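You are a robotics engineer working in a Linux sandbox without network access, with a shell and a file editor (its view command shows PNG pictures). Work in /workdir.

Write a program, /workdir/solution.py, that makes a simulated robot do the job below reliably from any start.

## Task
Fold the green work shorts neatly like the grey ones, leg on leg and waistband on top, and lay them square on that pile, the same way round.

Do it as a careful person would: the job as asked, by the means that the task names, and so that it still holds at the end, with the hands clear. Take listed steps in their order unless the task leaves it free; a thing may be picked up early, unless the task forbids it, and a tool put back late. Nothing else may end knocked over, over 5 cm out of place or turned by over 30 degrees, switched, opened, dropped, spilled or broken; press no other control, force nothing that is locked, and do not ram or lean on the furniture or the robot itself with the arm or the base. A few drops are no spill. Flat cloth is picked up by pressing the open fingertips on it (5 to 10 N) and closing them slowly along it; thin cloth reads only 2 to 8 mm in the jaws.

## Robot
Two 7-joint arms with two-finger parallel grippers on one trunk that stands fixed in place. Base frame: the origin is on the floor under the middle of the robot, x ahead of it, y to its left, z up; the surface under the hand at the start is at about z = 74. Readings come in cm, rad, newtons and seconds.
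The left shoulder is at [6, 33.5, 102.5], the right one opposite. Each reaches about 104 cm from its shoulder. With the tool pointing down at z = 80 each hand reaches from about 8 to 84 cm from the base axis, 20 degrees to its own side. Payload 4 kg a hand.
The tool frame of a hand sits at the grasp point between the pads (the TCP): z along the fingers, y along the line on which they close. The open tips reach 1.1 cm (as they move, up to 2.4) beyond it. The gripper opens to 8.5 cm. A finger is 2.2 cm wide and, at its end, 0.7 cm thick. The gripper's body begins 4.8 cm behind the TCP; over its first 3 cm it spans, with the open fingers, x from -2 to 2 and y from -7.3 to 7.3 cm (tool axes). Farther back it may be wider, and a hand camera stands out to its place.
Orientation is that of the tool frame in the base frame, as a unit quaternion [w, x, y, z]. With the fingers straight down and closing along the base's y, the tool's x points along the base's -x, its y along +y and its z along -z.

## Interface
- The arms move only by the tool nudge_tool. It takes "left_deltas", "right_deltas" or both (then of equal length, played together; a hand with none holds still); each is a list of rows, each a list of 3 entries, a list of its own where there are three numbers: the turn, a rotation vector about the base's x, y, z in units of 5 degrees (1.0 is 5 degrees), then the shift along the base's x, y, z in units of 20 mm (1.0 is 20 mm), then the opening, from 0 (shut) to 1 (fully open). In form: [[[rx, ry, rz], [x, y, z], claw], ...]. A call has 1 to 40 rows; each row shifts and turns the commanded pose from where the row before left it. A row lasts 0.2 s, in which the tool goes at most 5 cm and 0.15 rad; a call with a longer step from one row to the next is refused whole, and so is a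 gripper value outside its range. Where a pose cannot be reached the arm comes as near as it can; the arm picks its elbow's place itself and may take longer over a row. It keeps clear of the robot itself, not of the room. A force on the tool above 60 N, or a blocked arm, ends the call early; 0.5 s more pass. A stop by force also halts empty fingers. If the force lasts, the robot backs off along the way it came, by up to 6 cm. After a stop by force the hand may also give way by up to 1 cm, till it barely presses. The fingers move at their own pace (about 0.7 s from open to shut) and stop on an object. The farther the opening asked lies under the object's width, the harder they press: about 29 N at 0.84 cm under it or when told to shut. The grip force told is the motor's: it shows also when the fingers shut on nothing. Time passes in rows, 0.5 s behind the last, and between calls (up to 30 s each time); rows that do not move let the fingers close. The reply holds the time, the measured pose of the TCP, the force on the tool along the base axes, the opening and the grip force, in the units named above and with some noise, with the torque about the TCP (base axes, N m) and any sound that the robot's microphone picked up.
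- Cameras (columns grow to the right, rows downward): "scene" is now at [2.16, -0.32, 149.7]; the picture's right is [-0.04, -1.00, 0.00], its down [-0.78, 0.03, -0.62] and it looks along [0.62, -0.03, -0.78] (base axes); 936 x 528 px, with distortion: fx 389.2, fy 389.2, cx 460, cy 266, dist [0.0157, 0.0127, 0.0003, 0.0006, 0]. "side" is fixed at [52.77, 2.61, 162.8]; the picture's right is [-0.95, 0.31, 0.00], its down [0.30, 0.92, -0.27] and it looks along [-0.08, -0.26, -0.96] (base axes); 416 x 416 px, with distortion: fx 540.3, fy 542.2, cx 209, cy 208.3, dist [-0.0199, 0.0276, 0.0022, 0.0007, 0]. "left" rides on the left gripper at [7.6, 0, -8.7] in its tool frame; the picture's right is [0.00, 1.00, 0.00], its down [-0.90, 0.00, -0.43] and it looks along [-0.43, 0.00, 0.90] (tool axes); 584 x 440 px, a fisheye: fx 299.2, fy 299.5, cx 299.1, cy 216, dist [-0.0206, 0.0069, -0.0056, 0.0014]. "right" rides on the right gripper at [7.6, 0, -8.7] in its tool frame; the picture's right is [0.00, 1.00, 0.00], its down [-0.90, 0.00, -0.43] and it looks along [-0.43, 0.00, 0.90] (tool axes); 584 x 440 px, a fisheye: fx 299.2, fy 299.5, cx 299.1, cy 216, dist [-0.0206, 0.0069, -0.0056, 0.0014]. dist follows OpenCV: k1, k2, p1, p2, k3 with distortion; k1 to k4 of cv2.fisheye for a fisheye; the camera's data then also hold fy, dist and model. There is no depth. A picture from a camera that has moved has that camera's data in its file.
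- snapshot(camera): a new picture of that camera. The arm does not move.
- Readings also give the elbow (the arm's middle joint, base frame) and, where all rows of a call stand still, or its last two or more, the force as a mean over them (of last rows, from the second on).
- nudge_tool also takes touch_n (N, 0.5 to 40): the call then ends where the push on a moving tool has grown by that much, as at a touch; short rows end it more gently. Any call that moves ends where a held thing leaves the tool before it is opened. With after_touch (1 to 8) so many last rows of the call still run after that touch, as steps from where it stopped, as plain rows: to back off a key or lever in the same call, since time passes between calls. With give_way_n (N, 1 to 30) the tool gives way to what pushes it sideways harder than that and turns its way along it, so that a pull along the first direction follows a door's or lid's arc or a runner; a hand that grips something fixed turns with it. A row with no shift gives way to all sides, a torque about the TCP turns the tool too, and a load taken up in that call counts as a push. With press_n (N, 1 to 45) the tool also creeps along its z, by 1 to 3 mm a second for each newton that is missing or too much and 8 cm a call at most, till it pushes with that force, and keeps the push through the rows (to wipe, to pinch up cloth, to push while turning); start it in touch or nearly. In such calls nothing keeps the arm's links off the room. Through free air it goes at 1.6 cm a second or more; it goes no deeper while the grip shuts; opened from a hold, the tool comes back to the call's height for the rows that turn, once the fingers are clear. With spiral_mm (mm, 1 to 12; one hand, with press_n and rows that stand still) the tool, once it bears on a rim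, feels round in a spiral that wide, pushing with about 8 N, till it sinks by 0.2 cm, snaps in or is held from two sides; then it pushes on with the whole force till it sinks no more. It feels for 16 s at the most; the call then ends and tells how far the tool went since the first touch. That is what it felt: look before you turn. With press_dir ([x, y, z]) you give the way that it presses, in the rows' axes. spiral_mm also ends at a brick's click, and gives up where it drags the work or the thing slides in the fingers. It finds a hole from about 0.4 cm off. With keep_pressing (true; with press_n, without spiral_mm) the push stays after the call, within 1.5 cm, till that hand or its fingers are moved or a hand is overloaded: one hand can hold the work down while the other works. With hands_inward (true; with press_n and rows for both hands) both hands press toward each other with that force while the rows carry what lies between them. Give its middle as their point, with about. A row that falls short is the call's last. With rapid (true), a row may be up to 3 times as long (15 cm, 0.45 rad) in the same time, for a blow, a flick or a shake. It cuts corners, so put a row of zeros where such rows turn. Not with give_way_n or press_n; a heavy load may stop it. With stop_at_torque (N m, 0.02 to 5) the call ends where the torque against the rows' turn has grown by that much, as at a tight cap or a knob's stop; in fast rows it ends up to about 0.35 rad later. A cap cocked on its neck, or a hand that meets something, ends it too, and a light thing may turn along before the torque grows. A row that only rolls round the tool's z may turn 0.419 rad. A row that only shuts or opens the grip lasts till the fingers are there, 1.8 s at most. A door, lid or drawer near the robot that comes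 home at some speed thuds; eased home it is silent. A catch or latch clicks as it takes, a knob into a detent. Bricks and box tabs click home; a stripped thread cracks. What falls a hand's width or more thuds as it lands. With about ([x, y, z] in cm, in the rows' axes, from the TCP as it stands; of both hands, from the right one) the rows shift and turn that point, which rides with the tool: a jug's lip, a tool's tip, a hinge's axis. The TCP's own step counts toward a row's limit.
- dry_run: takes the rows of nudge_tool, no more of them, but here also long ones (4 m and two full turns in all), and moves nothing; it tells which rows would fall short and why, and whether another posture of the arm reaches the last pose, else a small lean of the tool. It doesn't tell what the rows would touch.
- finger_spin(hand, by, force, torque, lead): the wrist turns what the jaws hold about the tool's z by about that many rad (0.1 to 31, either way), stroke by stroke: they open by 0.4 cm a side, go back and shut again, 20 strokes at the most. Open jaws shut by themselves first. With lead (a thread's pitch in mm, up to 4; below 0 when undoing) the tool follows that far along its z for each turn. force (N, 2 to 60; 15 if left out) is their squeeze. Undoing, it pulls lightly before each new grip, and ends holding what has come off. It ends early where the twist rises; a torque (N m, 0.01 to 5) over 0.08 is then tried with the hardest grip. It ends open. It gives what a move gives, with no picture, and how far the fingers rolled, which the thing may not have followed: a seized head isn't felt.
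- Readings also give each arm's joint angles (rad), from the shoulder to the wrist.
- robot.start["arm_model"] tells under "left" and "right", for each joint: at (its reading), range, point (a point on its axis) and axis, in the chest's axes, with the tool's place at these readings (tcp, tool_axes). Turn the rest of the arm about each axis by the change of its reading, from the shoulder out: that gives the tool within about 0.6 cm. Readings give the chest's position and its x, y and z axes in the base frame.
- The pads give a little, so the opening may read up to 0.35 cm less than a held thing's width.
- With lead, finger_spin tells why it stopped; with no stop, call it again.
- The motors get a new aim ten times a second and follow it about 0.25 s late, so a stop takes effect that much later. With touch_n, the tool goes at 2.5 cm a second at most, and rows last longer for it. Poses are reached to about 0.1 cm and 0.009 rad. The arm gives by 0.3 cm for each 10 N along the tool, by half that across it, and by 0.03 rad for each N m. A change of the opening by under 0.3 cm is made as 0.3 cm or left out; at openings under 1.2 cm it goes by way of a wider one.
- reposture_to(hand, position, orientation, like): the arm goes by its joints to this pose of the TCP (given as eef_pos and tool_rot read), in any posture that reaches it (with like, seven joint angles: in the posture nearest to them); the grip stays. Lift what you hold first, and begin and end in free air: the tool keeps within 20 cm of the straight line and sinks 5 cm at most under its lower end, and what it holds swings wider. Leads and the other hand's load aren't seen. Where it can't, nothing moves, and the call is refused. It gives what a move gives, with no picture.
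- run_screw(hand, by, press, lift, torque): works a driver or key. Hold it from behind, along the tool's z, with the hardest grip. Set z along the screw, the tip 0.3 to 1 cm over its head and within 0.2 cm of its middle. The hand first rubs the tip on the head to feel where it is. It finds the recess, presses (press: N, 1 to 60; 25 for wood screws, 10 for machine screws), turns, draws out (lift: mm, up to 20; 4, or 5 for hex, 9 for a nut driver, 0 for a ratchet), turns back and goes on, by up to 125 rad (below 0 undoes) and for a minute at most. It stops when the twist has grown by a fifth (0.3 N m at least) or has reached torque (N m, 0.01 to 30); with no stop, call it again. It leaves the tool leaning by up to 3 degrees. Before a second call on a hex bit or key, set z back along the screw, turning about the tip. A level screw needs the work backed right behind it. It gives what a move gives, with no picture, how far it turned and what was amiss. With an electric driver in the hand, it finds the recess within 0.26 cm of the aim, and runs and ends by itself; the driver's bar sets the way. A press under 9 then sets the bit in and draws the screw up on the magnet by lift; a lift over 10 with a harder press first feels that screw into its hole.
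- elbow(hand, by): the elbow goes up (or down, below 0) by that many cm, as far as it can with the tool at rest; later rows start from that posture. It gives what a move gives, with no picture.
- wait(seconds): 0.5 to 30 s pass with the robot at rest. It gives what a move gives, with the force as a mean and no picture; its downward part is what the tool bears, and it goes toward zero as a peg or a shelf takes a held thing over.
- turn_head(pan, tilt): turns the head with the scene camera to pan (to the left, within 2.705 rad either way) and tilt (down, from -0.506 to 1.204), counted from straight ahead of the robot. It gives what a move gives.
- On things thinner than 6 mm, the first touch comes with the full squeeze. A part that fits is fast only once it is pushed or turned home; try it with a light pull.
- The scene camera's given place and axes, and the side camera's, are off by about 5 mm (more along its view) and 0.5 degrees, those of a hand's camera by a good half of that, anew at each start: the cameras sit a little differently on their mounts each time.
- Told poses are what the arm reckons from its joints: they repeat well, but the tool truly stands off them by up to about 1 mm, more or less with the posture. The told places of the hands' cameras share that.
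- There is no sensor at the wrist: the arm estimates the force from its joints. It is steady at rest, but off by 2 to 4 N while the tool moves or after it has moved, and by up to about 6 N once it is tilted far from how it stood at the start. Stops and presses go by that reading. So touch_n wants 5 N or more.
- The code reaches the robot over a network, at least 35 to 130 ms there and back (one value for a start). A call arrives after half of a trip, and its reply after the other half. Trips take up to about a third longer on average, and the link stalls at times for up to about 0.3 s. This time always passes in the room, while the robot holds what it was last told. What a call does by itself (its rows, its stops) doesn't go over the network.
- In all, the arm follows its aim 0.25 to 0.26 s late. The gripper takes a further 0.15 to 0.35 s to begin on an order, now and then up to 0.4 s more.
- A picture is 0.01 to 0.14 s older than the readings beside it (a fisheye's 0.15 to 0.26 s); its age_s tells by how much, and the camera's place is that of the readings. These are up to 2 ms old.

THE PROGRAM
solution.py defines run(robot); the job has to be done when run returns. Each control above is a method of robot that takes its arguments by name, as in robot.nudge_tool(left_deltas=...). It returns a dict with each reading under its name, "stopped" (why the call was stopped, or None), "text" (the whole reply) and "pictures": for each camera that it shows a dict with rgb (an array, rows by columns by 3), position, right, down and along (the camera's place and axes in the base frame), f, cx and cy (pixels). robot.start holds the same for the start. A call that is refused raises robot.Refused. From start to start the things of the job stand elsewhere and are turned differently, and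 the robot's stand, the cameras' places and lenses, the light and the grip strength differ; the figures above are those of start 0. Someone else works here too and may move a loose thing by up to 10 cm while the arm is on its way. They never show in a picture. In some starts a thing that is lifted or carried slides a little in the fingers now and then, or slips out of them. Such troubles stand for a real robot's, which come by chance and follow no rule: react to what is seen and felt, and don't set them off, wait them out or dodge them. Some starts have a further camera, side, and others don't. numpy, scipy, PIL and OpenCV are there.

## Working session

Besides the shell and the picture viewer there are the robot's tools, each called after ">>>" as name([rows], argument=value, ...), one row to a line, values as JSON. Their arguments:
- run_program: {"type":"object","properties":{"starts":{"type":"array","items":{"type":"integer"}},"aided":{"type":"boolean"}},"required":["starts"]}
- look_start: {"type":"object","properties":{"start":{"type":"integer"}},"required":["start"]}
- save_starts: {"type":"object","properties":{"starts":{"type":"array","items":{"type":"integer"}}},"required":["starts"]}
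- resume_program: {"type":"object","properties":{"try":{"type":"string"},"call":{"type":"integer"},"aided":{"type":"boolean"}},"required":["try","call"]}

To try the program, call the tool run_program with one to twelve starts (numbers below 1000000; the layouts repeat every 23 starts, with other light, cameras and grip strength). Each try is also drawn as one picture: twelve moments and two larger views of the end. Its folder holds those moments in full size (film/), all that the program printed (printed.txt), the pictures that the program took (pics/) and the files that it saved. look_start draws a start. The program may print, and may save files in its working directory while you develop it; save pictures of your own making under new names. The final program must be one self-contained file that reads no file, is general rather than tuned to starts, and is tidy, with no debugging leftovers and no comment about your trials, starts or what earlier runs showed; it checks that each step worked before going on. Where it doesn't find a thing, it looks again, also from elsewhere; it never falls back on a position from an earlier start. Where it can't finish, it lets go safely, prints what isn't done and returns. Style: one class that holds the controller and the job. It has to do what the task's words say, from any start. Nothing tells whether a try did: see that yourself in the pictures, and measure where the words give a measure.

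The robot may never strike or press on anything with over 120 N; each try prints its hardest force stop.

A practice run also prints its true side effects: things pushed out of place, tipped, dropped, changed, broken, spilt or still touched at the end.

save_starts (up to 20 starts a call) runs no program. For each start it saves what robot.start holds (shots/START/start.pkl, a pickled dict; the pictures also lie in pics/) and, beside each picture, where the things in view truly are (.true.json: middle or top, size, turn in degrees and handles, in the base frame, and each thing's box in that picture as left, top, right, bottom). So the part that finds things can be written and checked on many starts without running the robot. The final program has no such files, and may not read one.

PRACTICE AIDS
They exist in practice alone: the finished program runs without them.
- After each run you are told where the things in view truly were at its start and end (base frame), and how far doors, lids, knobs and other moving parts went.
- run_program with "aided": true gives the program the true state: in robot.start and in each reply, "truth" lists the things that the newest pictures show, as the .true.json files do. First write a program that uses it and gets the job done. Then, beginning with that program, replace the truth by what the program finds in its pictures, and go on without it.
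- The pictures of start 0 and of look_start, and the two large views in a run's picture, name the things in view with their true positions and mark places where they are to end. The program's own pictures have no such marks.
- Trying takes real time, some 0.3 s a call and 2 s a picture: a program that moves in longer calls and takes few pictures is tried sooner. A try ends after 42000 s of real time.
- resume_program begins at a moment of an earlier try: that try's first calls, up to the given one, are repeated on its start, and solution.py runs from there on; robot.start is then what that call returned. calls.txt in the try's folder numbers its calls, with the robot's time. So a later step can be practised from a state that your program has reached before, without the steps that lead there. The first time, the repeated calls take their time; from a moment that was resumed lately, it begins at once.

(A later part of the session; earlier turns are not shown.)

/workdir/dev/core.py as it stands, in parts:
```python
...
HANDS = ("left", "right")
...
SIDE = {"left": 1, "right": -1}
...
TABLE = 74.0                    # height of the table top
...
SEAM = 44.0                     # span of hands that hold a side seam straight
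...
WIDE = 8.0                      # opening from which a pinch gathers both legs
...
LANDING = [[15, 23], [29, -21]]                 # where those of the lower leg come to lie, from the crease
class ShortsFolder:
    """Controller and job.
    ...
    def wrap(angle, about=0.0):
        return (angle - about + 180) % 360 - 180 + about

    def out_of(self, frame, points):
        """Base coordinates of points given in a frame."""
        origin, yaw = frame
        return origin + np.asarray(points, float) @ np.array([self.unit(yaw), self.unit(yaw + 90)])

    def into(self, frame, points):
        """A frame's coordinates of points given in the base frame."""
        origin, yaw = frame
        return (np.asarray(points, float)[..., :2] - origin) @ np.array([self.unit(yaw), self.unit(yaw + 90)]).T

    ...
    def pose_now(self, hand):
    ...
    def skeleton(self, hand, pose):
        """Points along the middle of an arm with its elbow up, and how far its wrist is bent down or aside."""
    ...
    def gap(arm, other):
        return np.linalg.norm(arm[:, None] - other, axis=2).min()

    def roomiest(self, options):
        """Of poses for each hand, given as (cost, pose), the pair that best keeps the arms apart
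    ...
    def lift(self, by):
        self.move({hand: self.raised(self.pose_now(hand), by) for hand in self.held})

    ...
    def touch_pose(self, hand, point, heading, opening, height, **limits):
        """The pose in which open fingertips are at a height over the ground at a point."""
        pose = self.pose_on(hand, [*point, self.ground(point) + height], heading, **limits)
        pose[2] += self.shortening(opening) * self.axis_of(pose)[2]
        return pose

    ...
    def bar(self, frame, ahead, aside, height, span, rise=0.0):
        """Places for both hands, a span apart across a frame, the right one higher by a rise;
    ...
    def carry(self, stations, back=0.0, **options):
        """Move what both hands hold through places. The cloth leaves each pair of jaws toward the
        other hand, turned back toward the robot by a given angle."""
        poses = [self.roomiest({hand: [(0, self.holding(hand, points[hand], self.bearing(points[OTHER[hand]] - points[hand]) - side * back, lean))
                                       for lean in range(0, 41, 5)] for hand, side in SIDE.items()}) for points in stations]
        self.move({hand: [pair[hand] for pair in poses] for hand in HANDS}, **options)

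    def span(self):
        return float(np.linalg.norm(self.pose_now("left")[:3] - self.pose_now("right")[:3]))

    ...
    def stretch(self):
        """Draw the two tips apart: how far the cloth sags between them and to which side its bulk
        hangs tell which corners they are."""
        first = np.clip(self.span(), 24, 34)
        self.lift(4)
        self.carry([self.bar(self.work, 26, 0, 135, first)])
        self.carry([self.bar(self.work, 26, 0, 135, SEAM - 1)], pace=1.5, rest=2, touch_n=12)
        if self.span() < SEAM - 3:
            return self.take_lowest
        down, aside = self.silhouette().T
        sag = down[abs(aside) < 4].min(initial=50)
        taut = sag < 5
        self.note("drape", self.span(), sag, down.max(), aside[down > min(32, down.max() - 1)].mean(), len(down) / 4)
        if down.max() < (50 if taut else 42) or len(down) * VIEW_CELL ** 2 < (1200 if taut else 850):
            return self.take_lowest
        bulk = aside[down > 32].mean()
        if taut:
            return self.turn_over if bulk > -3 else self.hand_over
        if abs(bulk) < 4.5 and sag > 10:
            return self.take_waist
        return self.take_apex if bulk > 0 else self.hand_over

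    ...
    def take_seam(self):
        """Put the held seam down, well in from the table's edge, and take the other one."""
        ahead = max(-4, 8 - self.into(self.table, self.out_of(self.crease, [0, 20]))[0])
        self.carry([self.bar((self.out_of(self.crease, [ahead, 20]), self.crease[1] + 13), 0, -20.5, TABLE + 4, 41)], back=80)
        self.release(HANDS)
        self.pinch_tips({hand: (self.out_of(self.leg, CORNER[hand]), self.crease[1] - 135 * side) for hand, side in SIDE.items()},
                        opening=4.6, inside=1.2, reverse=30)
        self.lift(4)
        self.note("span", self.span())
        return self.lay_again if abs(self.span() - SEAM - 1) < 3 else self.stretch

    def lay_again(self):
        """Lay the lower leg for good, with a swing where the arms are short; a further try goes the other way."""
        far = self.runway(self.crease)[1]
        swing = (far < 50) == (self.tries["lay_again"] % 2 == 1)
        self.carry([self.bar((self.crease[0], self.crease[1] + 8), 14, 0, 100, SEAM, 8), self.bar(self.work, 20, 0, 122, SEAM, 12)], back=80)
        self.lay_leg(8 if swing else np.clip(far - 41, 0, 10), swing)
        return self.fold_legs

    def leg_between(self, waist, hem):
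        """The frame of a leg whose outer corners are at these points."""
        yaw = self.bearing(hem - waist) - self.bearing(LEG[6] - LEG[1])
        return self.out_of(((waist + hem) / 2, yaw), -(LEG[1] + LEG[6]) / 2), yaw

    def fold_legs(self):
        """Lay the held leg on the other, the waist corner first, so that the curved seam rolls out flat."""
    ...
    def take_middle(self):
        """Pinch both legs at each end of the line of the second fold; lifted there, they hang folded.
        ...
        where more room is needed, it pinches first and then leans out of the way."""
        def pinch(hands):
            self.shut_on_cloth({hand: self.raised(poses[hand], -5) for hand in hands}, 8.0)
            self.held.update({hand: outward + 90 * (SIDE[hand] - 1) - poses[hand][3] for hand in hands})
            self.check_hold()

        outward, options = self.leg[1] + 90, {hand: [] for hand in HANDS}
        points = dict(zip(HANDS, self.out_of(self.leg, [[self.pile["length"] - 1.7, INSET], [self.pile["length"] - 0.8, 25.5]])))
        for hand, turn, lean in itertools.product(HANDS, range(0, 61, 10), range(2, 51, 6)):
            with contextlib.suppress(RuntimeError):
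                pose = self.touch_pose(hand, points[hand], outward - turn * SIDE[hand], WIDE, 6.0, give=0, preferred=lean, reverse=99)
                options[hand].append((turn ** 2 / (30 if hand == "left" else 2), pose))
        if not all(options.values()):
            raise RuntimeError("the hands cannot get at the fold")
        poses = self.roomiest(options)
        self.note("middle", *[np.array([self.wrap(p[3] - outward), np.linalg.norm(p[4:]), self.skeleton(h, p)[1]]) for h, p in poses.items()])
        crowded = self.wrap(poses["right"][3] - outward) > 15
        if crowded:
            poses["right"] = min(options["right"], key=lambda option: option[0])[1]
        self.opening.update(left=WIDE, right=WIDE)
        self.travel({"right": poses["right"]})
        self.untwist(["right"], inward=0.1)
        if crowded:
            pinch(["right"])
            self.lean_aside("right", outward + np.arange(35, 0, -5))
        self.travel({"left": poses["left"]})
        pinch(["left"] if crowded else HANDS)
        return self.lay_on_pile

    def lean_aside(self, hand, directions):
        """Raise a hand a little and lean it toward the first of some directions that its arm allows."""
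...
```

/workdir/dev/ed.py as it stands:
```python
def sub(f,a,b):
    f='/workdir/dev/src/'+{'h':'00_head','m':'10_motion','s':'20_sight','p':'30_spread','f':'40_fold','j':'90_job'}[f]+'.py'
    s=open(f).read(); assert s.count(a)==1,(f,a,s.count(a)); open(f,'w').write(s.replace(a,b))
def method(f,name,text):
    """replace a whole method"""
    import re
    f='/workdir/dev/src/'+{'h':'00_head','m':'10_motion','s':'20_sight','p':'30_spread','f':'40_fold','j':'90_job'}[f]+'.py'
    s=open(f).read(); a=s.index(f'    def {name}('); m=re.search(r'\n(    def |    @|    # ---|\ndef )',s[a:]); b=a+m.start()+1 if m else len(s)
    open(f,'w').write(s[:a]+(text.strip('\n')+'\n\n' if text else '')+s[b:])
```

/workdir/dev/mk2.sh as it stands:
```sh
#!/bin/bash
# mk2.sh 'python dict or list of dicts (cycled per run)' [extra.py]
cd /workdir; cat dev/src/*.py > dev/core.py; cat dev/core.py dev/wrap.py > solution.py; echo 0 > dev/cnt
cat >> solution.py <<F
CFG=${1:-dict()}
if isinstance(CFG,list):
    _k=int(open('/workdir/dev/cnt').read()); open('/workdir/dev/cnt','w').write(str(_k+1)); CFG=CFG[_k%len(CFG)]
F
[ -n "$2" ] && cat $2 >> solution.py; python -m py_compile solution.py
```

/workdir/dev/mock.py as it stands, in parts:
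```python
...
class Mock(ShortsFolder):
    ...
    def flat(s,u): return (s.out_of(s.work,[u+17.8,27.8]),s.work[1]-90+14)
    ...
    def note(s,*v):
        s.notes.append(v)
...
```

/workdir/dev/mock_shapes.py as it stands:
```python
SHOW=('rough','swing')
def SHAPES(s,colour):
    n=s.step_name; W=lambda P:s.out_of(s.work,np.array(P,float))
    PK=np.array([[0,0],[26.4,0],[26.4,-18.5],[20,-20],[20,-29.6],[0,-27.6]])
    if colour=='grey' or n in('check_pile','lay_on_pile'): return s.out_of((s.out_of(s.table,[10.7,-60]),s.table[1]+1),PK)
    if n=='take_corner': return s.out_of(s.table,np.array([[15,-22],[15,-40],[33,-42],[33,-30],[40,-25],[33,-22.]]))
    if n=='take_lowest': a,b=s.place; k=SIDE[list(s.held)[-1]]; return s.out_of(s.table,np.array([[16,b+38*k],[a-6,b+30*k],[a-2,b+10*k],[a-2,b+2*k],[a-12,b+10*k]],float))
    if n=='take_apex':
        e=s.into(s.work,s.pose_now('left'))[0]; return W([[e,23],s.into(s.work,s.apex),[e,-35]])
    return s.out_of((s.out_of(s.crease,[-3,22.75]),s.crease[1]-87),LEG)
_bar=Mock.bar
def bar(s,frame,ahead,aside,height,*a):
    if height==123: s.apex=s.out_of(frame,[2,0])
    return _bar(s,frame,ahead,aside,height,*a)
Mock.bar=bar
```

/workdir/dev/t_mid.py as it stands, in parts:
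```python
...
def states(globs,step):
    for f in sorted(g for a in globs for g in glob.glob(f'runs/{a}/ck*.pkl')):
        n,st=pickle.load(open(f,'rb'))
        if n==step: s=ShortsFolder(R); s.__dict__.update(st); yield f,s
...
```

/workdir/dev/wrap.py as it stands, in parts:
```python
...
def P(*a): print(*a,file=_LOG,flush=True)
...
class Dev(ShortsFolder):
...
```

View /workdir/out/a.png

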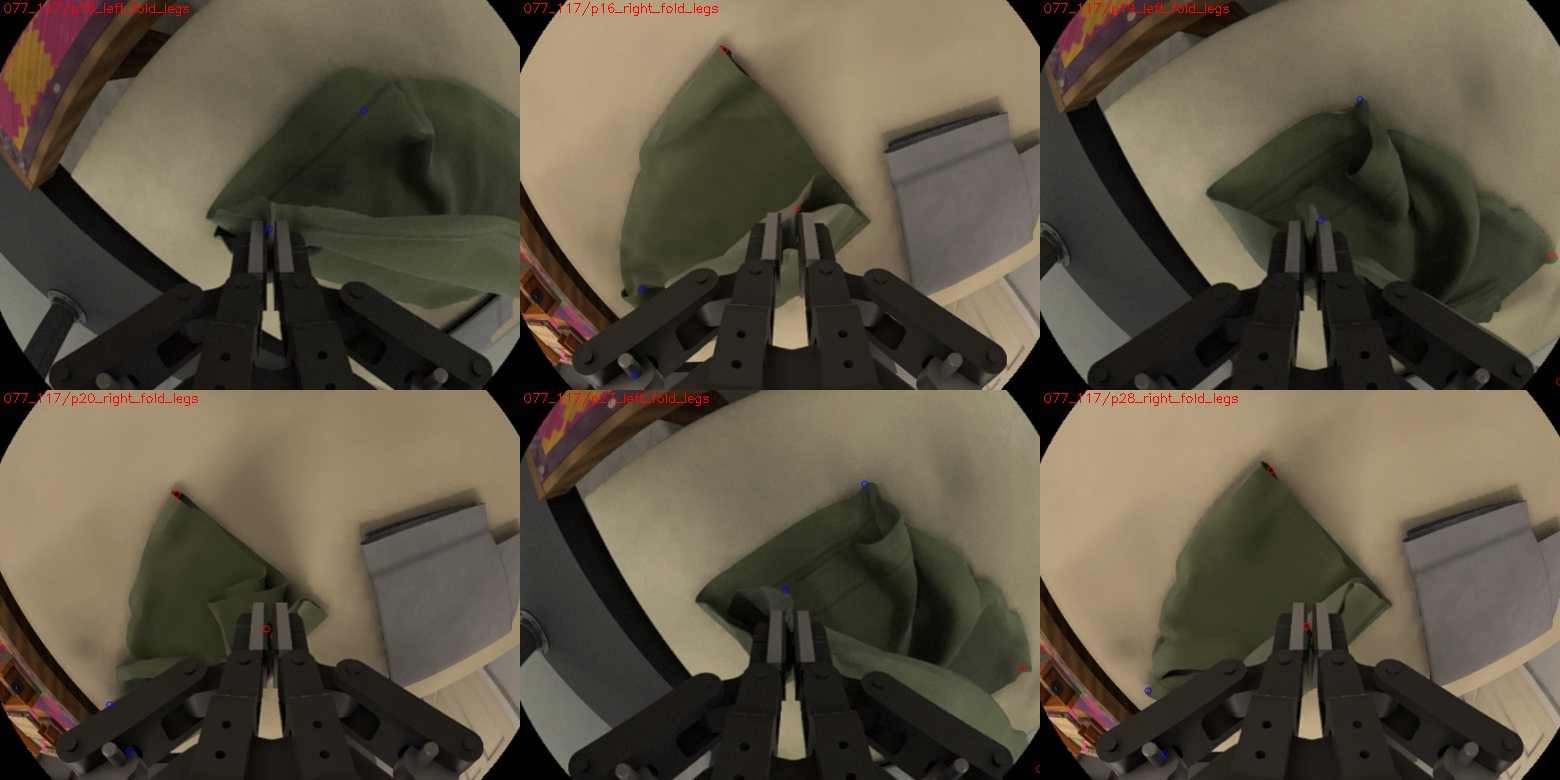

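```bash
cd /workdir; cat > dev/t_mid3.py <<'E'
import sys; sys.path.insert(0,'/workdir/dev')
from t_mid import *
class Stop(Exception): pass
for f,s in states(sys.argv[1:],'take_middle'):
    r=s.roomiest
    def room(o):
        p=r(o); out=s.leg[1]+90
        print(f[5:],round(s.gap(*(s.skeleton(h,q)[0] for h,q in p.items())),1),[(round(s.wrap(q[3]-out)),round(np.linalg.norm(q[4:]))) for q in p.values()]); raise Stop
    s.roomiest=room
    try: s.take_middle()
    except Stop: pass
E
python dev/t_mid3.py '07[2-7]*'
```

```text
072_start19/ck73.pkl 14.7 [(-30, 9), (0, 14)]
073_start100/ck130.pkl 14.6 [(-60, 32), (0, 8)]
073_start24/ck74.pkl 15.3 [(-20, 20), (0, 14)]
073_start33/ck76.pkl 16.0 [(-30, 44), (0, 14)]
073_start41/ck91.pkl 14.8 [(-10, 50), (10, 38)]
073_start42/ck73.pkl 14.6 [(-30, 6), (0, 8)]
073_start67/ck141.pkl 14.3 [(0, 2), (0, 2)]
074_start123/ck77.pkl 14.8 [(-60, 32), (0, 8)]
074_start26/ck75.pkl 15.6 [(0, 20), (0, 14)]
074_start30/ck107.pkl 15.7 [(-10, 32), (0, 14)]
074_start36/ck91.pkl 16.0 [(0, 32), (0, 20)]
074_start37/ck74.pkl 15.3 [(-20, 14), (0, 14)]
074_start55/ck92.pkl 15.7 [(-10, 32), (0, 20)]
074_start56/ck74.pkl 16.0 [(-30, 50), (0, 14)]
074_start90/ck73.pkl 14.6 [(0, 2), (0, 2)]
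076_start23/ck145.pkl 15.5 [(0, 20), (0, 14)]
076_start26/ck142.pkl 16.6 [(0, 20), (0, 14)]
076_start29/ck165.pkl 16.1 [(0, 8), (0, 2)]
076_start55/ck148.pkl 15.7 [(-10, 26), (0, 14)]
076_start56/ck147.pkl 15.8 [(-30, 44), (0, 14)]
076_start90/ck175.pkl 15.4 [(-30, 8), (0, 8)]
076_start97/ck175.pkl 12.6 [(-10, 23), (20, 53)]
077_start109/ck72.pkl 16.5 [(0, 14), (0, 2)]
077_start110/ck74.pkl 15.2 [(-10, 50), (10, 32)]
077_start111/ck76.pkl 13.9 [(-40, 7), (0, 8)]
077_start112/ck93.pkl 14.9 [(-10, 8), (0, 8)]
077_start113/ck74.pkl 15.0 [(-20, 8), (0, 8)]
077_start114/ck104.pkl 14.5 [(-40, 15), (0, 14)]
077_start117/ck124.pkl 14.4 [(-40, 7), (0, 8)]
077_start118/ck73.pkl 15.7 [(0, 20), (0, 14)]
077_start120/ck153.pkl 9.1 [(0, 30), (10, 41)]
077_start120/ck165.pkl 9.0 [(0, 30), (10, 41)]
077_start121/ck76.pkl 16.2 [(0, 8), (0, 2)]
077_start125/ck74.pkl 15.5 [(-30, 20), (0, 14)]
```

```bash
cd /workdir/dev; cat > z.py <<'E'
from ed import *
method('f','lay_leg','''
    def lay_leg(self, tilt=0.0, swing=0.0):
        """Held by one side seam, the shorts hang open: carry the lower leg out, or throw it out with a swing
        of some length, and trail it on the table until it lies flat. Raising the hem first makes the waistband
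        hang straight; holding the waist higher by a tilt keeps the inner corner of the hem from turning under."""
        def at(way, aside, slant, height, rise):
            return self.bar((self.out_of(runway, [way, aside]), self.crease[1] - slant), 0, 0, height, SEAM, rise)

        runway, far = self.runway(self.crease)
        far = min(far + 0.4 * tilt, 49 if swing else 58)
        top = at(far - 1, -0.85 * tilt, 28, 138 - 0.2 * tilt, 2 - 1.2 * tilt)
        reach = self.into(runway, (top["left"] + top["right"]) / 2)[0]
        way = min(48, reach + 4) if swing else far - 2
        out = [top, at(way, -0.85 * tilt, 28, 129, -tilt), at(min(0.7 * far, way - 4), -0.75 * tilt, 28, 121, -tilt)]
        if swing:
            self.carry([at(reach - swing, -0.4 * tilt, 14, 138, -tilt)], back=80, rest=6)
            self.carry(out, back=80, pace=[(swing + 5.4) / 2.8, 4.7, 4.7], rapid=True)
        else:
            self.carry([self.bar(self.work, 22, -0.5 * tilt, 137, SEAM, 15 - 2.5 * tilt)], back=80, rest=4)
            self.carry(out, back=80)
        self.carry([at(18, 2 - 0.4 * tilt, 18, 106, 4 - 0.5 * tilt), self.bar(self.crease, -9, 0, TABLE + 20, SEAM, 10)], back=80)
        self.leg = self.leg_between(*self.out_of(self.crease, LANDING))
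''')
sub('f','''        self.lift(4)
        self.note("span", self.span())
        return self.lay_again if abs(self.span() - SEAM - 1) < 3 else self.stretch
''','''        self.note("span", self.span())
        if abs(self.span() - SEAM - 1) > 3:
            step = self.stretch()
            return self.lay_again if step == self.turn_over else step
        self.lift(4)
        self.carry([self.bar((self.crease[0], self.crease[1] + 8), 14, 0, 100, SEAM, 8), self.bar(self.work, 20, 0, 122, SEAM, 12)], back=80)
        return self.lay_again
''')
method('f','lay_again','''
    def lay_again(self):
        """Lay the lower leg for good, with a swing where the arms are short; a further try goes the other way."""
        far = self.runway(self.crease)[1]
        if (far < 50) == (self.tries["lay_again"] % 2 == 1):
            self.lay_leg(8, swing=16)
        else:
            self.lay_leg(np.clip(far - 42, 0, 9))
        return self.fold_legs
''')
sub('f','''        for hand, turn, lean in itertools.product(HANDS, range(0, 61, 10), range(2, 51, 6)):
            with contextlib.suppress(RuntimeError):
                pose = self.touch_pose(hand, points[hand], outward - turn * SIDE[hand], WIDE, 6.0, give=0, preferred=lean, reverse=99)
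                options[hand].append((turn ** 2 / (30 if hand == "left" else 2), pose))
''','''        for hand, turn, lean in itertools.product(HANDS, range(0, 61, 10), range(2, 51, 6)):
            with contextlib.suppress(RuntimeError):
                pose = self.touch_pose(hand, points[hand], outward - turn * SIDE[hand], WIDE, 6.0, give=0, preferred=lean, reverse=99)
                options[hand].append((turn ** 2 / 30 if hand == "left" else turn ** 3 / 20, pose))
''')
sub('f','''crowded = self.wrap(poses["right"][3] - outward) > 15''','''crowded = self.misses or self.gap(*(self.skeleton(hand, pose)[0] for hand, pose in poses.items())) < 13''')
sub('f','''            self.lean_aside("right", outward + np.arange(35, 0, -5))
''','''            self.lean_aside("right", outward + np.arange(40, 0, -5))
            poses = self.roomiest({**options, "right": [(0, self.pose_now("right"))]})
''')
E
python z.py; cat > x_lay2.py <<'E'
VARIANTS=[(16,8),(24,8),(22,4),(30,8)]
def _lay_again(self):
    far=self.runway(self.crease)[1]; n=self.tries['lay_again']; k=int(abs(self.table[0][0])*100)
    if far>=45: return ShortsFolder.lay_again(self)
    sw,tilt=VARIANTS[(n+k)%4]; self.note('variant',sw,tilt)
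    self.lay_leg(tilt,sw)
    return self.fold_legs
_lay_again.__name__='lay_again'
def _note(s,*v):
    P('   #',*[np.round(x,1).tolist() if isinstance(x,(float,np.ndarray,np.floating)) else x for x in v])
    if v[0]=='close' and s.runway(s.crease)[1]<45 and s.tries['lay_again']<4 and s.reading['clock']<230: raise StopIteration
def _fold(self):
    try: return ShortsFolder.fold_legs(self)
    except StopIteration: return self.take_seam
_fold.__name__='fold_legs'
Dev.lay_again=_lay_again; Dev.note=_note; Dev.fold_legs=_fold
E
cd ..; bash dev/mk2.sh "dict(fails=4,until=330)" dev/x_lay2.py; python dev/mock.py | cut -c1-250; python dev/t_mid3.py '07[67]*' | grep -E "97|120|110"
```

```text
0 t=140 check_pile [4, 25, 40] [0, 5, 0]
1 t=140 check_pile [4, 25, 40] [0, 5, 0] take_middle.gap=15
2 t=143 check_pile [4, 25, 40] [0, 5, 12] take_middle.gap=13 lay_on_pile.gap=14
3 t=140 check_pile [4, 25, 40] [0, 5, 0] lay_on_pile.gap=15
4 t=140 check_pile [4, 25, 40] [0, 5, 0]
5 t=145 check_pile [1, 45, 26] [0, -4, 0] lay_on_pile.gap=12
6 t=139 check_pile [4, 25, 40] [0, 5, 0]
7 t=140 check_pile [4, 25, 40] [0, 5, 0]
8 t=148 check_pile [4, 25, 40] [6, 5, 34] take_middle.gap=15 lay_on_pile.gap=15 lay_on_pile.l.bend=7
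9 t=141 check_pile [4, 25, 40] [0, 5, 0] lay_on_pile.gap=15
10 t=142 check_pile [4, 25, 40] [0, 5, 14]
11 t=139 check_pile [4, 25, 40] [0, 5, 0] lay_on_pile.gap=15
12 t=140 check_pile [4, 25, 40] [0, 5, 0] lay_on_pile.gap=14
13 t=140 check_pile [4, 25, 40] [0, 5, 0]
14 t=141 check_pile [4, 25, 40] [0, 5, 0] turn_over.r.steep=90 take_seam.r.steep=88 take_middle.gap=14 lay_on_pile.gap=15
15 t=139 check_pile [4, 25, 40] [0, 5, 0]
16 t=139 check_pile [4, 25, 40] [0, 5, 0] stretch.l.steep=90 lay_again.r.wall=13
17 t=137 check_pile [4, 25, 40] [0, 5, 0]
18 t=141 check_pile [-2, 45, 40] [0, 2, 0] stretch.l.steep=91 take_middle.l.steep=91 take_middle.gap=14 lay_on_pile.gap=14
19 t=141 check_pile [4, 25, 40] [0, 5, 26] take_middle.gap=13 lay_on_pile.gap=15
20 t=140 check_pile [4, 25, 40] [0, 5, 18] take_middle.gap=13 lay_on_pile.gap=14
21 t=140 check_pile [4, 25, 40] [0, 5, 18] lay_again.r.steep=89 take_middle.gap=14 lay_on_pile.gap=15
22 t=141 check_pile [4, 25, 40] [0, 5, 24] survey.r.steep=103 take_middle.gap=13 lay_on_pile.gap=15
076_start97/ck175.pkl 7.6 [(0, 29), (10, 52)]
077_start110/ck74.pkl 15.2 [(-10, 50), (10, 32)]
077_start120/ck153.pkl 9.1 [(0, 30), (10, 41)]
077_start120/ck165.pkl 9.0 [(0, 30), (10, 41)]
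```

>>> run_program(starts=[169,192,215,238,261,146,143,166,189,120,140,163], aided=true)

```text
start 169: the program ran to its end; ended at 334 s after 175 calls; force stops 0; side effects: ws shorts is still touched; picture: runs/078_start169/film.png
truly, at the start (base frame, cm): green shorts middle [58.7, -36.0, 77.3], its own corners (two of the hem, then the upper outer ends) [[54.4, -33.7, 74.1], [51.7, -45.2, 74.1], [61.8, -49.5, 74.4], [68.3, -35.9, 74.3]], the middle of its top edge [58.6, -43.9, 74.1], 19% lying open; folded grey shorts middle [43.5, -81.0, 76.4], turned -98.0 degrees; notched end middle [51.7, 8.8, 82.5], turned -99.0 degrees; folded grey shorts middle [41.4, -82.2, 74.8], turned -101.0 degrees; plain end middle [52.5, 13.5, 82.5], turned -99.0 degrees; sample box middle [70.0, 6.2, 82.6], turned -99.0 degrees
truly, at the end (base frame, cm): green shorts middle [65.0, -37.6, 116.3], its own corners (two of the hem, then the upper outer ends) [[73.5, -21.3, 92.3], [58.5, -65.2, 136.2], [58.3, -30.6, 104.8], [67.1, -20.5, 134.2]], the middle of its top edge [64.8, -24.0, 122.2], 24% lying open
Setback: the right hand has no cloth.
Setback: the cloth is not where it was.

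start 192: the program ran to its end; ended at 347 s after 183 calls; force stops 0; side effects: ws shorts is still touched; picture: runs/078_start192/film.png
truly, at the start (base frame, cm): green shorts middle [58.7, -36.0, 77.3], its own corners (two of the hem, then the upper outer ends) [[54.3, -33.8, 74.1], [51.7, -45.2, 74.1], [61.8, -49.5, 74.4], [68.3, -35.9, 74.3]], the middle of its top edge [58.6, -44.0, 74.1], 19% lying open; notched end middle [51.7, 8.8, 82.5], turned -99.0 degrees; folded grey shorts middle [43.5, -81.0, 76.4], turned -98.0 degrees; plain end middle [52.5, 13.5, 82.5], turned -99.0 degrees; folded grey shorts middle [41.4, -82.2, 74.8], turned -101.0 degrees; sample box middle [70.0, 6.2, 82.6], turned -99.0 degrees
truly, at the end (base frame, cm): green shorts middle [55.4, -45.7, 81.5], its own corners (two of the hem, then the upper outer ends) [[38.1, -64.0, 110.9], [71.5, -39.1, 74.1], [72.2, -28.5, 75.5], [47.6, -46.1, 74.1]], the middle of its top edge [55.5, -33.8, 75.3], 27% lying open; sample box middle [70.0, 6.2, 82.6], turned -99.0 degrees; folded grey shorts middle [43.5, -81.1, 76.4], turned -99.0 degrees; notched end middle [51.7, 8.8, 82.5], turned -99.0 degrees; folded grey shorts middle [41.4, -82.2, 74.8], turned -101.0 degrees
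Setback: the cloth is not where it was.
Setback: the cloth is not where it was.

start 215: the program ran to its end; ended at 350 s after 172 calls; force stops 0; side effects: ws shorts is still touched; picture: runs/078_start215/film.png
truly, at the start (base frame, cm): green shorts middle [58.7, -36.0, 77.3], its own corners (two of the hem, then the upper outer ends) [[54.4, -33.7, 74.1], [51.7, -45.2, 74.1], [61.8, -49.5, 74.4], [68.3, -35.9, 74.3]], the middle of its top edge [58.6, -43.9, 74.1], 19% lying open; notched end middle [51.7, 8.8, 82.5], turned -99.0 degrees; plain end middle [52.5, 13.5, 82.5], turned -99.0 degrees; sample box middle [70.0, 6.2, 82.6], turned -99.0 degrees
truly, at the end (base frame, cm): green shorts middle [46.3, -38.5, 75.0], its own corners (two of the hem, then the upper outer ends) [[57.2, -56.5, 74.7], [60.7, -61.2, 74.4], [47.2, -17.7, 74.1], [48.1, -16.1, 75.4]], the middle of its top edge [33.4, -16.4, 75.5], 36% lying open; folded grey shorts middle [43.5, -81.0, 76.4], turned -98.0 degrees; folded grey shorts middle [41.4, -82.2, 74.8], turned -101.0 degrees; notched end middle [51.7, 8.8, 82.5], turned -99.0 degrees; plain end middle [52.5, 13.5, 82.5], turned -99.0 degrees; sample box middle [70.0, 6.2, 82.6], turned -99.0 degrees
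The lower leg doesn't lie flat.
The lower leg doesn't lie flat.
The legs don't lie evenly on each other.

start 238: the program ran to its end; ended at 338 s after 177 calls; force stops 0; side effects: ws shorts is still touched; picture: runs/078_start238/film.png
truly, at the start (base frame, cm): green shorts middle [58.7, -36.0, 77.3], its own corners (two of the hem, then the upper outer ends) [[54.3, -33.8, 74.1], [51.7, -45.2, 74.1], [61.8, -49.5, 74.4], [68.3, -35.9, 74.3]], the middle of its top edge [58.6, -44.0, 74.1], 19% lying open; notched end middle [51.7, 8.8, 82.5], turned -99.0 degrees; plain end middle [52.5, 13.5, 82.5], turned -99.0 degrees; sample box middle [70.0, 6.2, 82.6], turned -99.0 degrees
truly, at the end (base frame, cm): green shorts middle [39.3, -41.0, 81.3], its own corners (two of the hem, then the upper outer ends) [[32.0, -62.1, 98.3], [64.7, -62.7, 74.4], [54.5, -20.3, 74.8], [29.6, -17.7, 90.6]], the middle of its top edge [35.5, -18.2, 76.0], 49% lying open; folded grey shorts middle [43.5, -81.0, 76.4], turned -98.0 degrees; folded grey shorts middle [41.4, -82.2, 74.8], turned -101.0 degrees; notched end middle [51.7, 8.8, 82.5], turned -99.0 degrees
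The lower leg doesn't lie flat.
The lower leg doesn't lie flat.
The legs don't lie evenly on each other.

start 261: the program ran to its end; ended at 333 s after 164 calls; force stops 0; side effects: ws shorts is still touched; picture: runs/078_start261/film.png
truly, at the start (base frame, cm): green shorts middle [58.7, -36.0, 77.3], its own corners (two of the hem, then the upper outer ends) [[54.4, -33.7, 74.1], [51.7, -45.2, 74.1], [61.8, -49.5, 74.4], [68.3, -35.9, 74.3]], the middle of its top edge [58.6, -43.9, 74.1], 19% lying open; notched end middle [51.7, 8.8, 82.5], turned -99.0 degrees; plain end middle [52.5, 13.5, 82.5], turned -99.0 degrees; sample box middle [70.0, 6.2, 82.6], turned -99.0 degrees; folded grey shorts middle [43.5, -81.0, 76.4], turned -98.0 degrees; folded grey shorts middle [41.4, -82.2, 74.8], turned -101.0 degrees; plywood back middle [56.8, 31.2, 81.1], turned -99.0 degrees
truly, at the end (base frame, cm): green shorts middle [37.8, -37.7, 80.1], its own corners (two of the hem, then the upper outer ends) [[34.0, -60.9, 99.9], [63.3, -50.5, 74.1], [47.0, -15.3, 74.3], [24.3, -18.9, 89.5]], the middle of its top edge [29.5, -15.5, 81.4], 53% lying open; folded grey shorts middle [43.5, -81.0, 76.4], turned -98.0 degrees; folded grey shorts middle [41.4, -82.2, 74.8], turned -101.0 degrees; notched end middle [51.7, 8.8, 82.5], turned -99.0 degrees; plain end middle [52.5, 13.5, 82.5], turned -99.0 degrees
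The lower leg doesn't lie flat.
The lower leg doesn't lie flat.

start 146: the program ran to its end; ended at 353 s after 196 calls; force stops 0; side effects: ws shorts is still touched; picture: runs/078_start146/film.png
truly, at the start (base frame, cm): green shorts middle [58.7, -36.0, 77.3], its own corners (two of the hem, then the upper outer ends) [[54.4, -33.7, 74.1], [51.7, -45.2, 74.1], [61.8, -49.5, 74.4], [68.3, -35.9, 74.3]], the middle of its top edge [58.6, -43.9, 74.1], 19% lying open; notched end middle [51.7, 8.8, 82.5], turned -99.0 degrees; plain end middle [52.5, 13.5, 82.5], turned -99.0 degrees; sample box middle [70.0, 6.2, 82.6], turned -99.0 degrees; folded grey shorts middle [43.5, -81.0, 76.4], turned -98.0 degrees; folded grey shorts middle [41.4, -82.2, 74.8], turned -101.0 degrees; plywood back middle [56.8, 31.2, 81.1], turned -99.0 degrees
truly, at the end (base frame, cm): green shorts middle [50.9, -19.5, 84.6], its own corners (two of the hem, then the upper outer ends) [[49.7, -9.6, 105.0], [52.2, -42.4, 76.6], [49.2, -23.4, 74.3], [44.6, -26.0, 82.1]], the middle of its top edge [43.0, -21.8, 74.2], 21% lying open; notched end middle [51.7, 8.8, 82.5], turned -99.0 degrees; folded grey shorts middle [43.5, -81.0, 76.4], turned -98.0 degrees; plain end middle [52.5, 13.5, 82.5], turned -99.0 degrees; folded grey shorts middle [41.4, -82.2, 74.8], turned -101.0 degrees; sample box middle [70.0, 6.2, 82.6], turned -99.0 degrees

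start 143: the program ran to its end; ended at 204 s after 99 calls; force stops 0; side effects: none; picture: runs/078_start143/film.png
truly, at the start (base frame, cm): green shorts middle [62.2, 38.5, 77.3], its own corners (two of the hem, then the upper outer ends) [[57.3, 37.9, 74.1], [61.6, 26.9, 74.1], [72.4, 29.1, 74.4], [70.1, 44.1, 74.3]], the middle of its top edge [66.7, 31.9, 74.1], 18% lying open; notched end middle [35.9, 70.8, 82.5], turned -57.0 degrees; plain end middle [33.3, 74.8, 82.5], turned -57.0 degrees; sample box middle [51.3, 81.1, 82.6], turned -57.0 degrees
truly, at the end (base frame, cm): green shorts middle [87.5, -0.3, 78.3], its own corners (two of the hem, then the upper outer ends) [[103.8, -8.1, 78.8], [101.5, -10.4, 77.7], [102.2, 2.0, 80.2], [100.0, 4.4, 77.5]], the middle of its top edge [93.0, 17.2, 79.2], 30% lying open; notched end middle [35.9, 70.8, 82.5], turned -57.0 degrees; plain end middle [33.3, 74.8, 82.5], turned -57.0 degrees; folded grey shorts middle [89.6, -1.7, 76.4], turned -56.0 degrees; folded grey shorts middle [88.9, -3.9, 74.8], turned -59.0 degrees; sample box middle [51.3, 81.1, 82.6], turned -57.0 degrees; plywood back middle [24.8, 90.9, 81.1], turned -57.0 degrees

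start 166: the program ran to its end; ended at 335 s after 172 calls; force stops 0; side effects: ws shorts is still touched; picture: runs/078_start166/film.png
truly, at the start (base frame, cm): green shorts middle [62.2, 38.5, 77.3], its own corners (two of the hem, then the upper outer ends) [[57.3, 37.9, 74.1], [61.6, 26.9, 74.1], [72.4, 29.1, 74.4], [70.1, 44.1, 74.3]], the middle of its top edge [66.7, 31.9, 74.1], 18% lying open; notched end middle [35.9, 70.8, 82.5], turned -57.0 degrees; plain end middle [33.3, 74.8, 82.5], turned -57.0 degrees; sample box middle [51.3, 81.1, 82.6], turned -57.0 degrees
truly, at the end (base frame, cm): green shorts middle [50.1, 23.6, 81.2], its own corners (two of the hem, then the upper outer ends) [[84.2, 21.7, 75.8], [55.9, 1.4, 97.5], [32.1, 37.6, 89.1], [44.7, 47.1, 74.9]], the middle of its top edge [33.2, 39.7, 81.7], 56% lying open; notched end middle [35.9, 70.8, 82.5], turned -57.0 degrees; plain end middle [33.3, 74.8, 82.5], turned -57.0 degrees; folded grey shorts middle [89.7, -1.8, 76.4], turned -57.0 degrees; folded grey shorts middle [88.9, -4.0, 74.8], turned -59.0 degrees
The lower leg doesn't lie flat.
The lower leg doesn't lie flat.
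The lower leg doesn't lie flat.
Setback: the cloth is not where it was.

start 189: the program ran to its end; ended at 335 s after 170 calls; force stops 0; side effects: ws shorts is still touched; picture: runs/078_start189/film.png
truly, at the start (base frame, cm): green shorts middle [62.2, 38.5, 77.3], its own corners (two of the hem, then the upper outer ends) [[57.3, 37.9, 74.1], [61.6, 26.9, 74.1], [72.4, 29.1, 74.4], [70.1, 44.1, 74.3]], the middle of its top edge [66.7, 31.9, 74.1], 18% lying open; notched end middle [35.9, 70.8, 82.5], turned -57.0 degrees; plain end middle [33.3, 74.8, 82.5], turned -57.0 degrees; sample box middle [51.3, 81.1, 82.6], turned -57.0 degrees
truly, at the end (base frame, cm): green shorts middle [48.0, 32.7, 76.4], its own corners (two of the hem, then the upper outer ends) [[62.6, 9.7, 74.2], [58.8, 29.0, 74.2], [45.3, 46.9, 75.2], [43.7, 44.4, 75.0]], the middle of its top edge [56.8, 39.5, 74.2], 28% lying open; notched end middle [35.9, 70.8, 82.5], turned -57.0 degrees; plain end middle [33.3, 74.8, 82.5], turned -57.0 degrees; sample box middle [51.3, 81.1, 82.6], turned -57.0 degrees
Setback: the right hand cannot get at [68.0, 46.0, 75.0].
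Setback: the right hand cannot get at [64.0, 50.0, 75.0].

start 120: the program ran to its end; ended at 353 s after 175 calls; force stops 0; side effects: ws shorts is still touched; picture: runs/078_start120/film.png
truly, at the start (base frame, cm): green shorts middle [62.2, 38.5, 77.3], its own corners (two of the hem, then the upper outer ends) [[57.3, 37.9, 74.1], [61.6, 26.9, 74.1], [72.4, 29.1, 74.4], [70.1, 44.1, 74.3]], the middle of its top edge [66.7, 31.9, 74.1], 18% lying open; notched end middle [35.9, 70.8, 82.5], turned -57.0 degrees; plain end middle [33.3, 74.8, 82.5], turned -57.0 degrees
truly, at the end (base frame, cm): green shorts middle [60.9, 34.1, 79.4], its own corners (two of the hem, then the upper outer ends) [[51.1, 49.8, 79.2], [80.3, 24.9, 74.7], [70.7, 18.2, 75.0], [56.5, 19.6, 74.6]], the middle of its top edge [64.0, 33.4, 74.2], 24% lying open; folded grey shorts middle [89.7, -1.7, 76.4], turned -56.0 degrees; folded grey shorts middle [88.9, -3.9, 74.8], turned -59.0 degrees; notched end middle [35.9, 70.8, 82.5], turned -57.0 degrees; plain end middle [33.3, 74.8, 82.5], turned -57.0 degrees; sample box middle [51.3, 81.1, 82.6], turned -57.0 degrees
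The folded shorts are not square.

start 140: the program ran to its end; ended at 333 s after 165 calls; force stops 0; side effects: ws shorts is still touched; picture: runs/078_start140/film.png
truly, at the start (base frame, cm): green shorts middle [47.0, -20.7, 77.3], its own corners (two of the hem, then the upper outer ends) [[43.1, -17.7, 74.1], [38.5, -28.5, 74.1], [47.6, -34.5, 74.4], [56.5, -22.3, 74.3]], the middle of its top edge [45.5, -28.5, 74.1], 19% lying open; folded grey shorts middle [41.9, -68.7, 76.4], turned -92.0 degrees; folded grey shorts middle [40.0, -70.1, 74.8], turned -95.0 degrees; notched end middle [40.7, 21.5, 82.5], turned -93.0 degrees; plain end middle [40.9, 26.3, 82.5], turned -93.0 degrees; sample box middle [59.2, 20.8, 82.6], turned -93.0 degrees
truly, at the end (base frame, cm): green shorts middle [41.6, -2.7, 87.1], its own corners (two of the hem, then the upper outer ends) [[58.2, -11.8, 74.2], [37.2, -9.4, 74.2], [37.0, -1.0, 109.9], [33.2, -5.6, 83.4]], the middle of its top edge [35.8, -2.0, 102.5], 16% lying open; notched end middle [40.7, 21.5, 82.5], turned -93.0 degrees; sample box middle [59.2, 20.8, 82.6], turned -93.0 degrees; plain end middle [40.9, 26.3, 82.5], turned -93.0 degrees
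The folded shorts are off the pile's edges and not the size of the grey ones.

start 163: the program ran to its end; ended at 191 s after 92 calls; force stops 0; side effects: none; picture: runs/078_start163/film.png
truly, at the start (base frame, cm): green shorts middle [47.0, -20.6, 77.3], its own corners (two of the hem, then the upper outer ends) [[43.2, -17.6, 74.1], [38.5, -28.4, 74.1], [47.7, -34.5, 74.4], [56.5, -22.2, 74.3]], the middle of its top edge [45.6, -28.5, 74.1], 19% lying open; sample box middle [59.2, 20.9, 82.6], turned -93.0 degrees; notched end middle [40.7, 21.5, 82.5], turned -93.0 degrees; plain end middle [40.9, 26.3, 82.5], turned -93.0 degrees; folded grey shorts middle [41.9, -68.7, 76.4], turned -92.0 degrees; folded grey shorts middle [40.0, -70.1, 74.8], turned -95.0 degrees
truly, at the end (base frame, cm): green shorts middle [41.0, -66.9, 78.4], its own corners (two of the hem, then the upper outer ends) [[50.3, -84.1, 77.4], [48.9, -81.6, 77.1], [53.8, -70.5, 79.7], [52.4, -74.4, 77.7]], the middle of its top edge [55.1, -57.5, 77.4], 29% lying open; notched end middle [40.7, 21.5, 82.5], turned -93.0 degrees; plain end middle [40.9, 26.3, 82.5], turned -93.0 degrees; folded grey shorts middle [41.9, -68.7, 76.4], turned -92.0 degrees; folded grey shorts middle [40.0, -70.1, 74.8], turned -95.0 degrees; sample box middle [59.2, 20.9, 82.6], turned -93.0 degrees; plywood back middle [43.4, 44.3, 81.1], turned -93.0 degrees
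```

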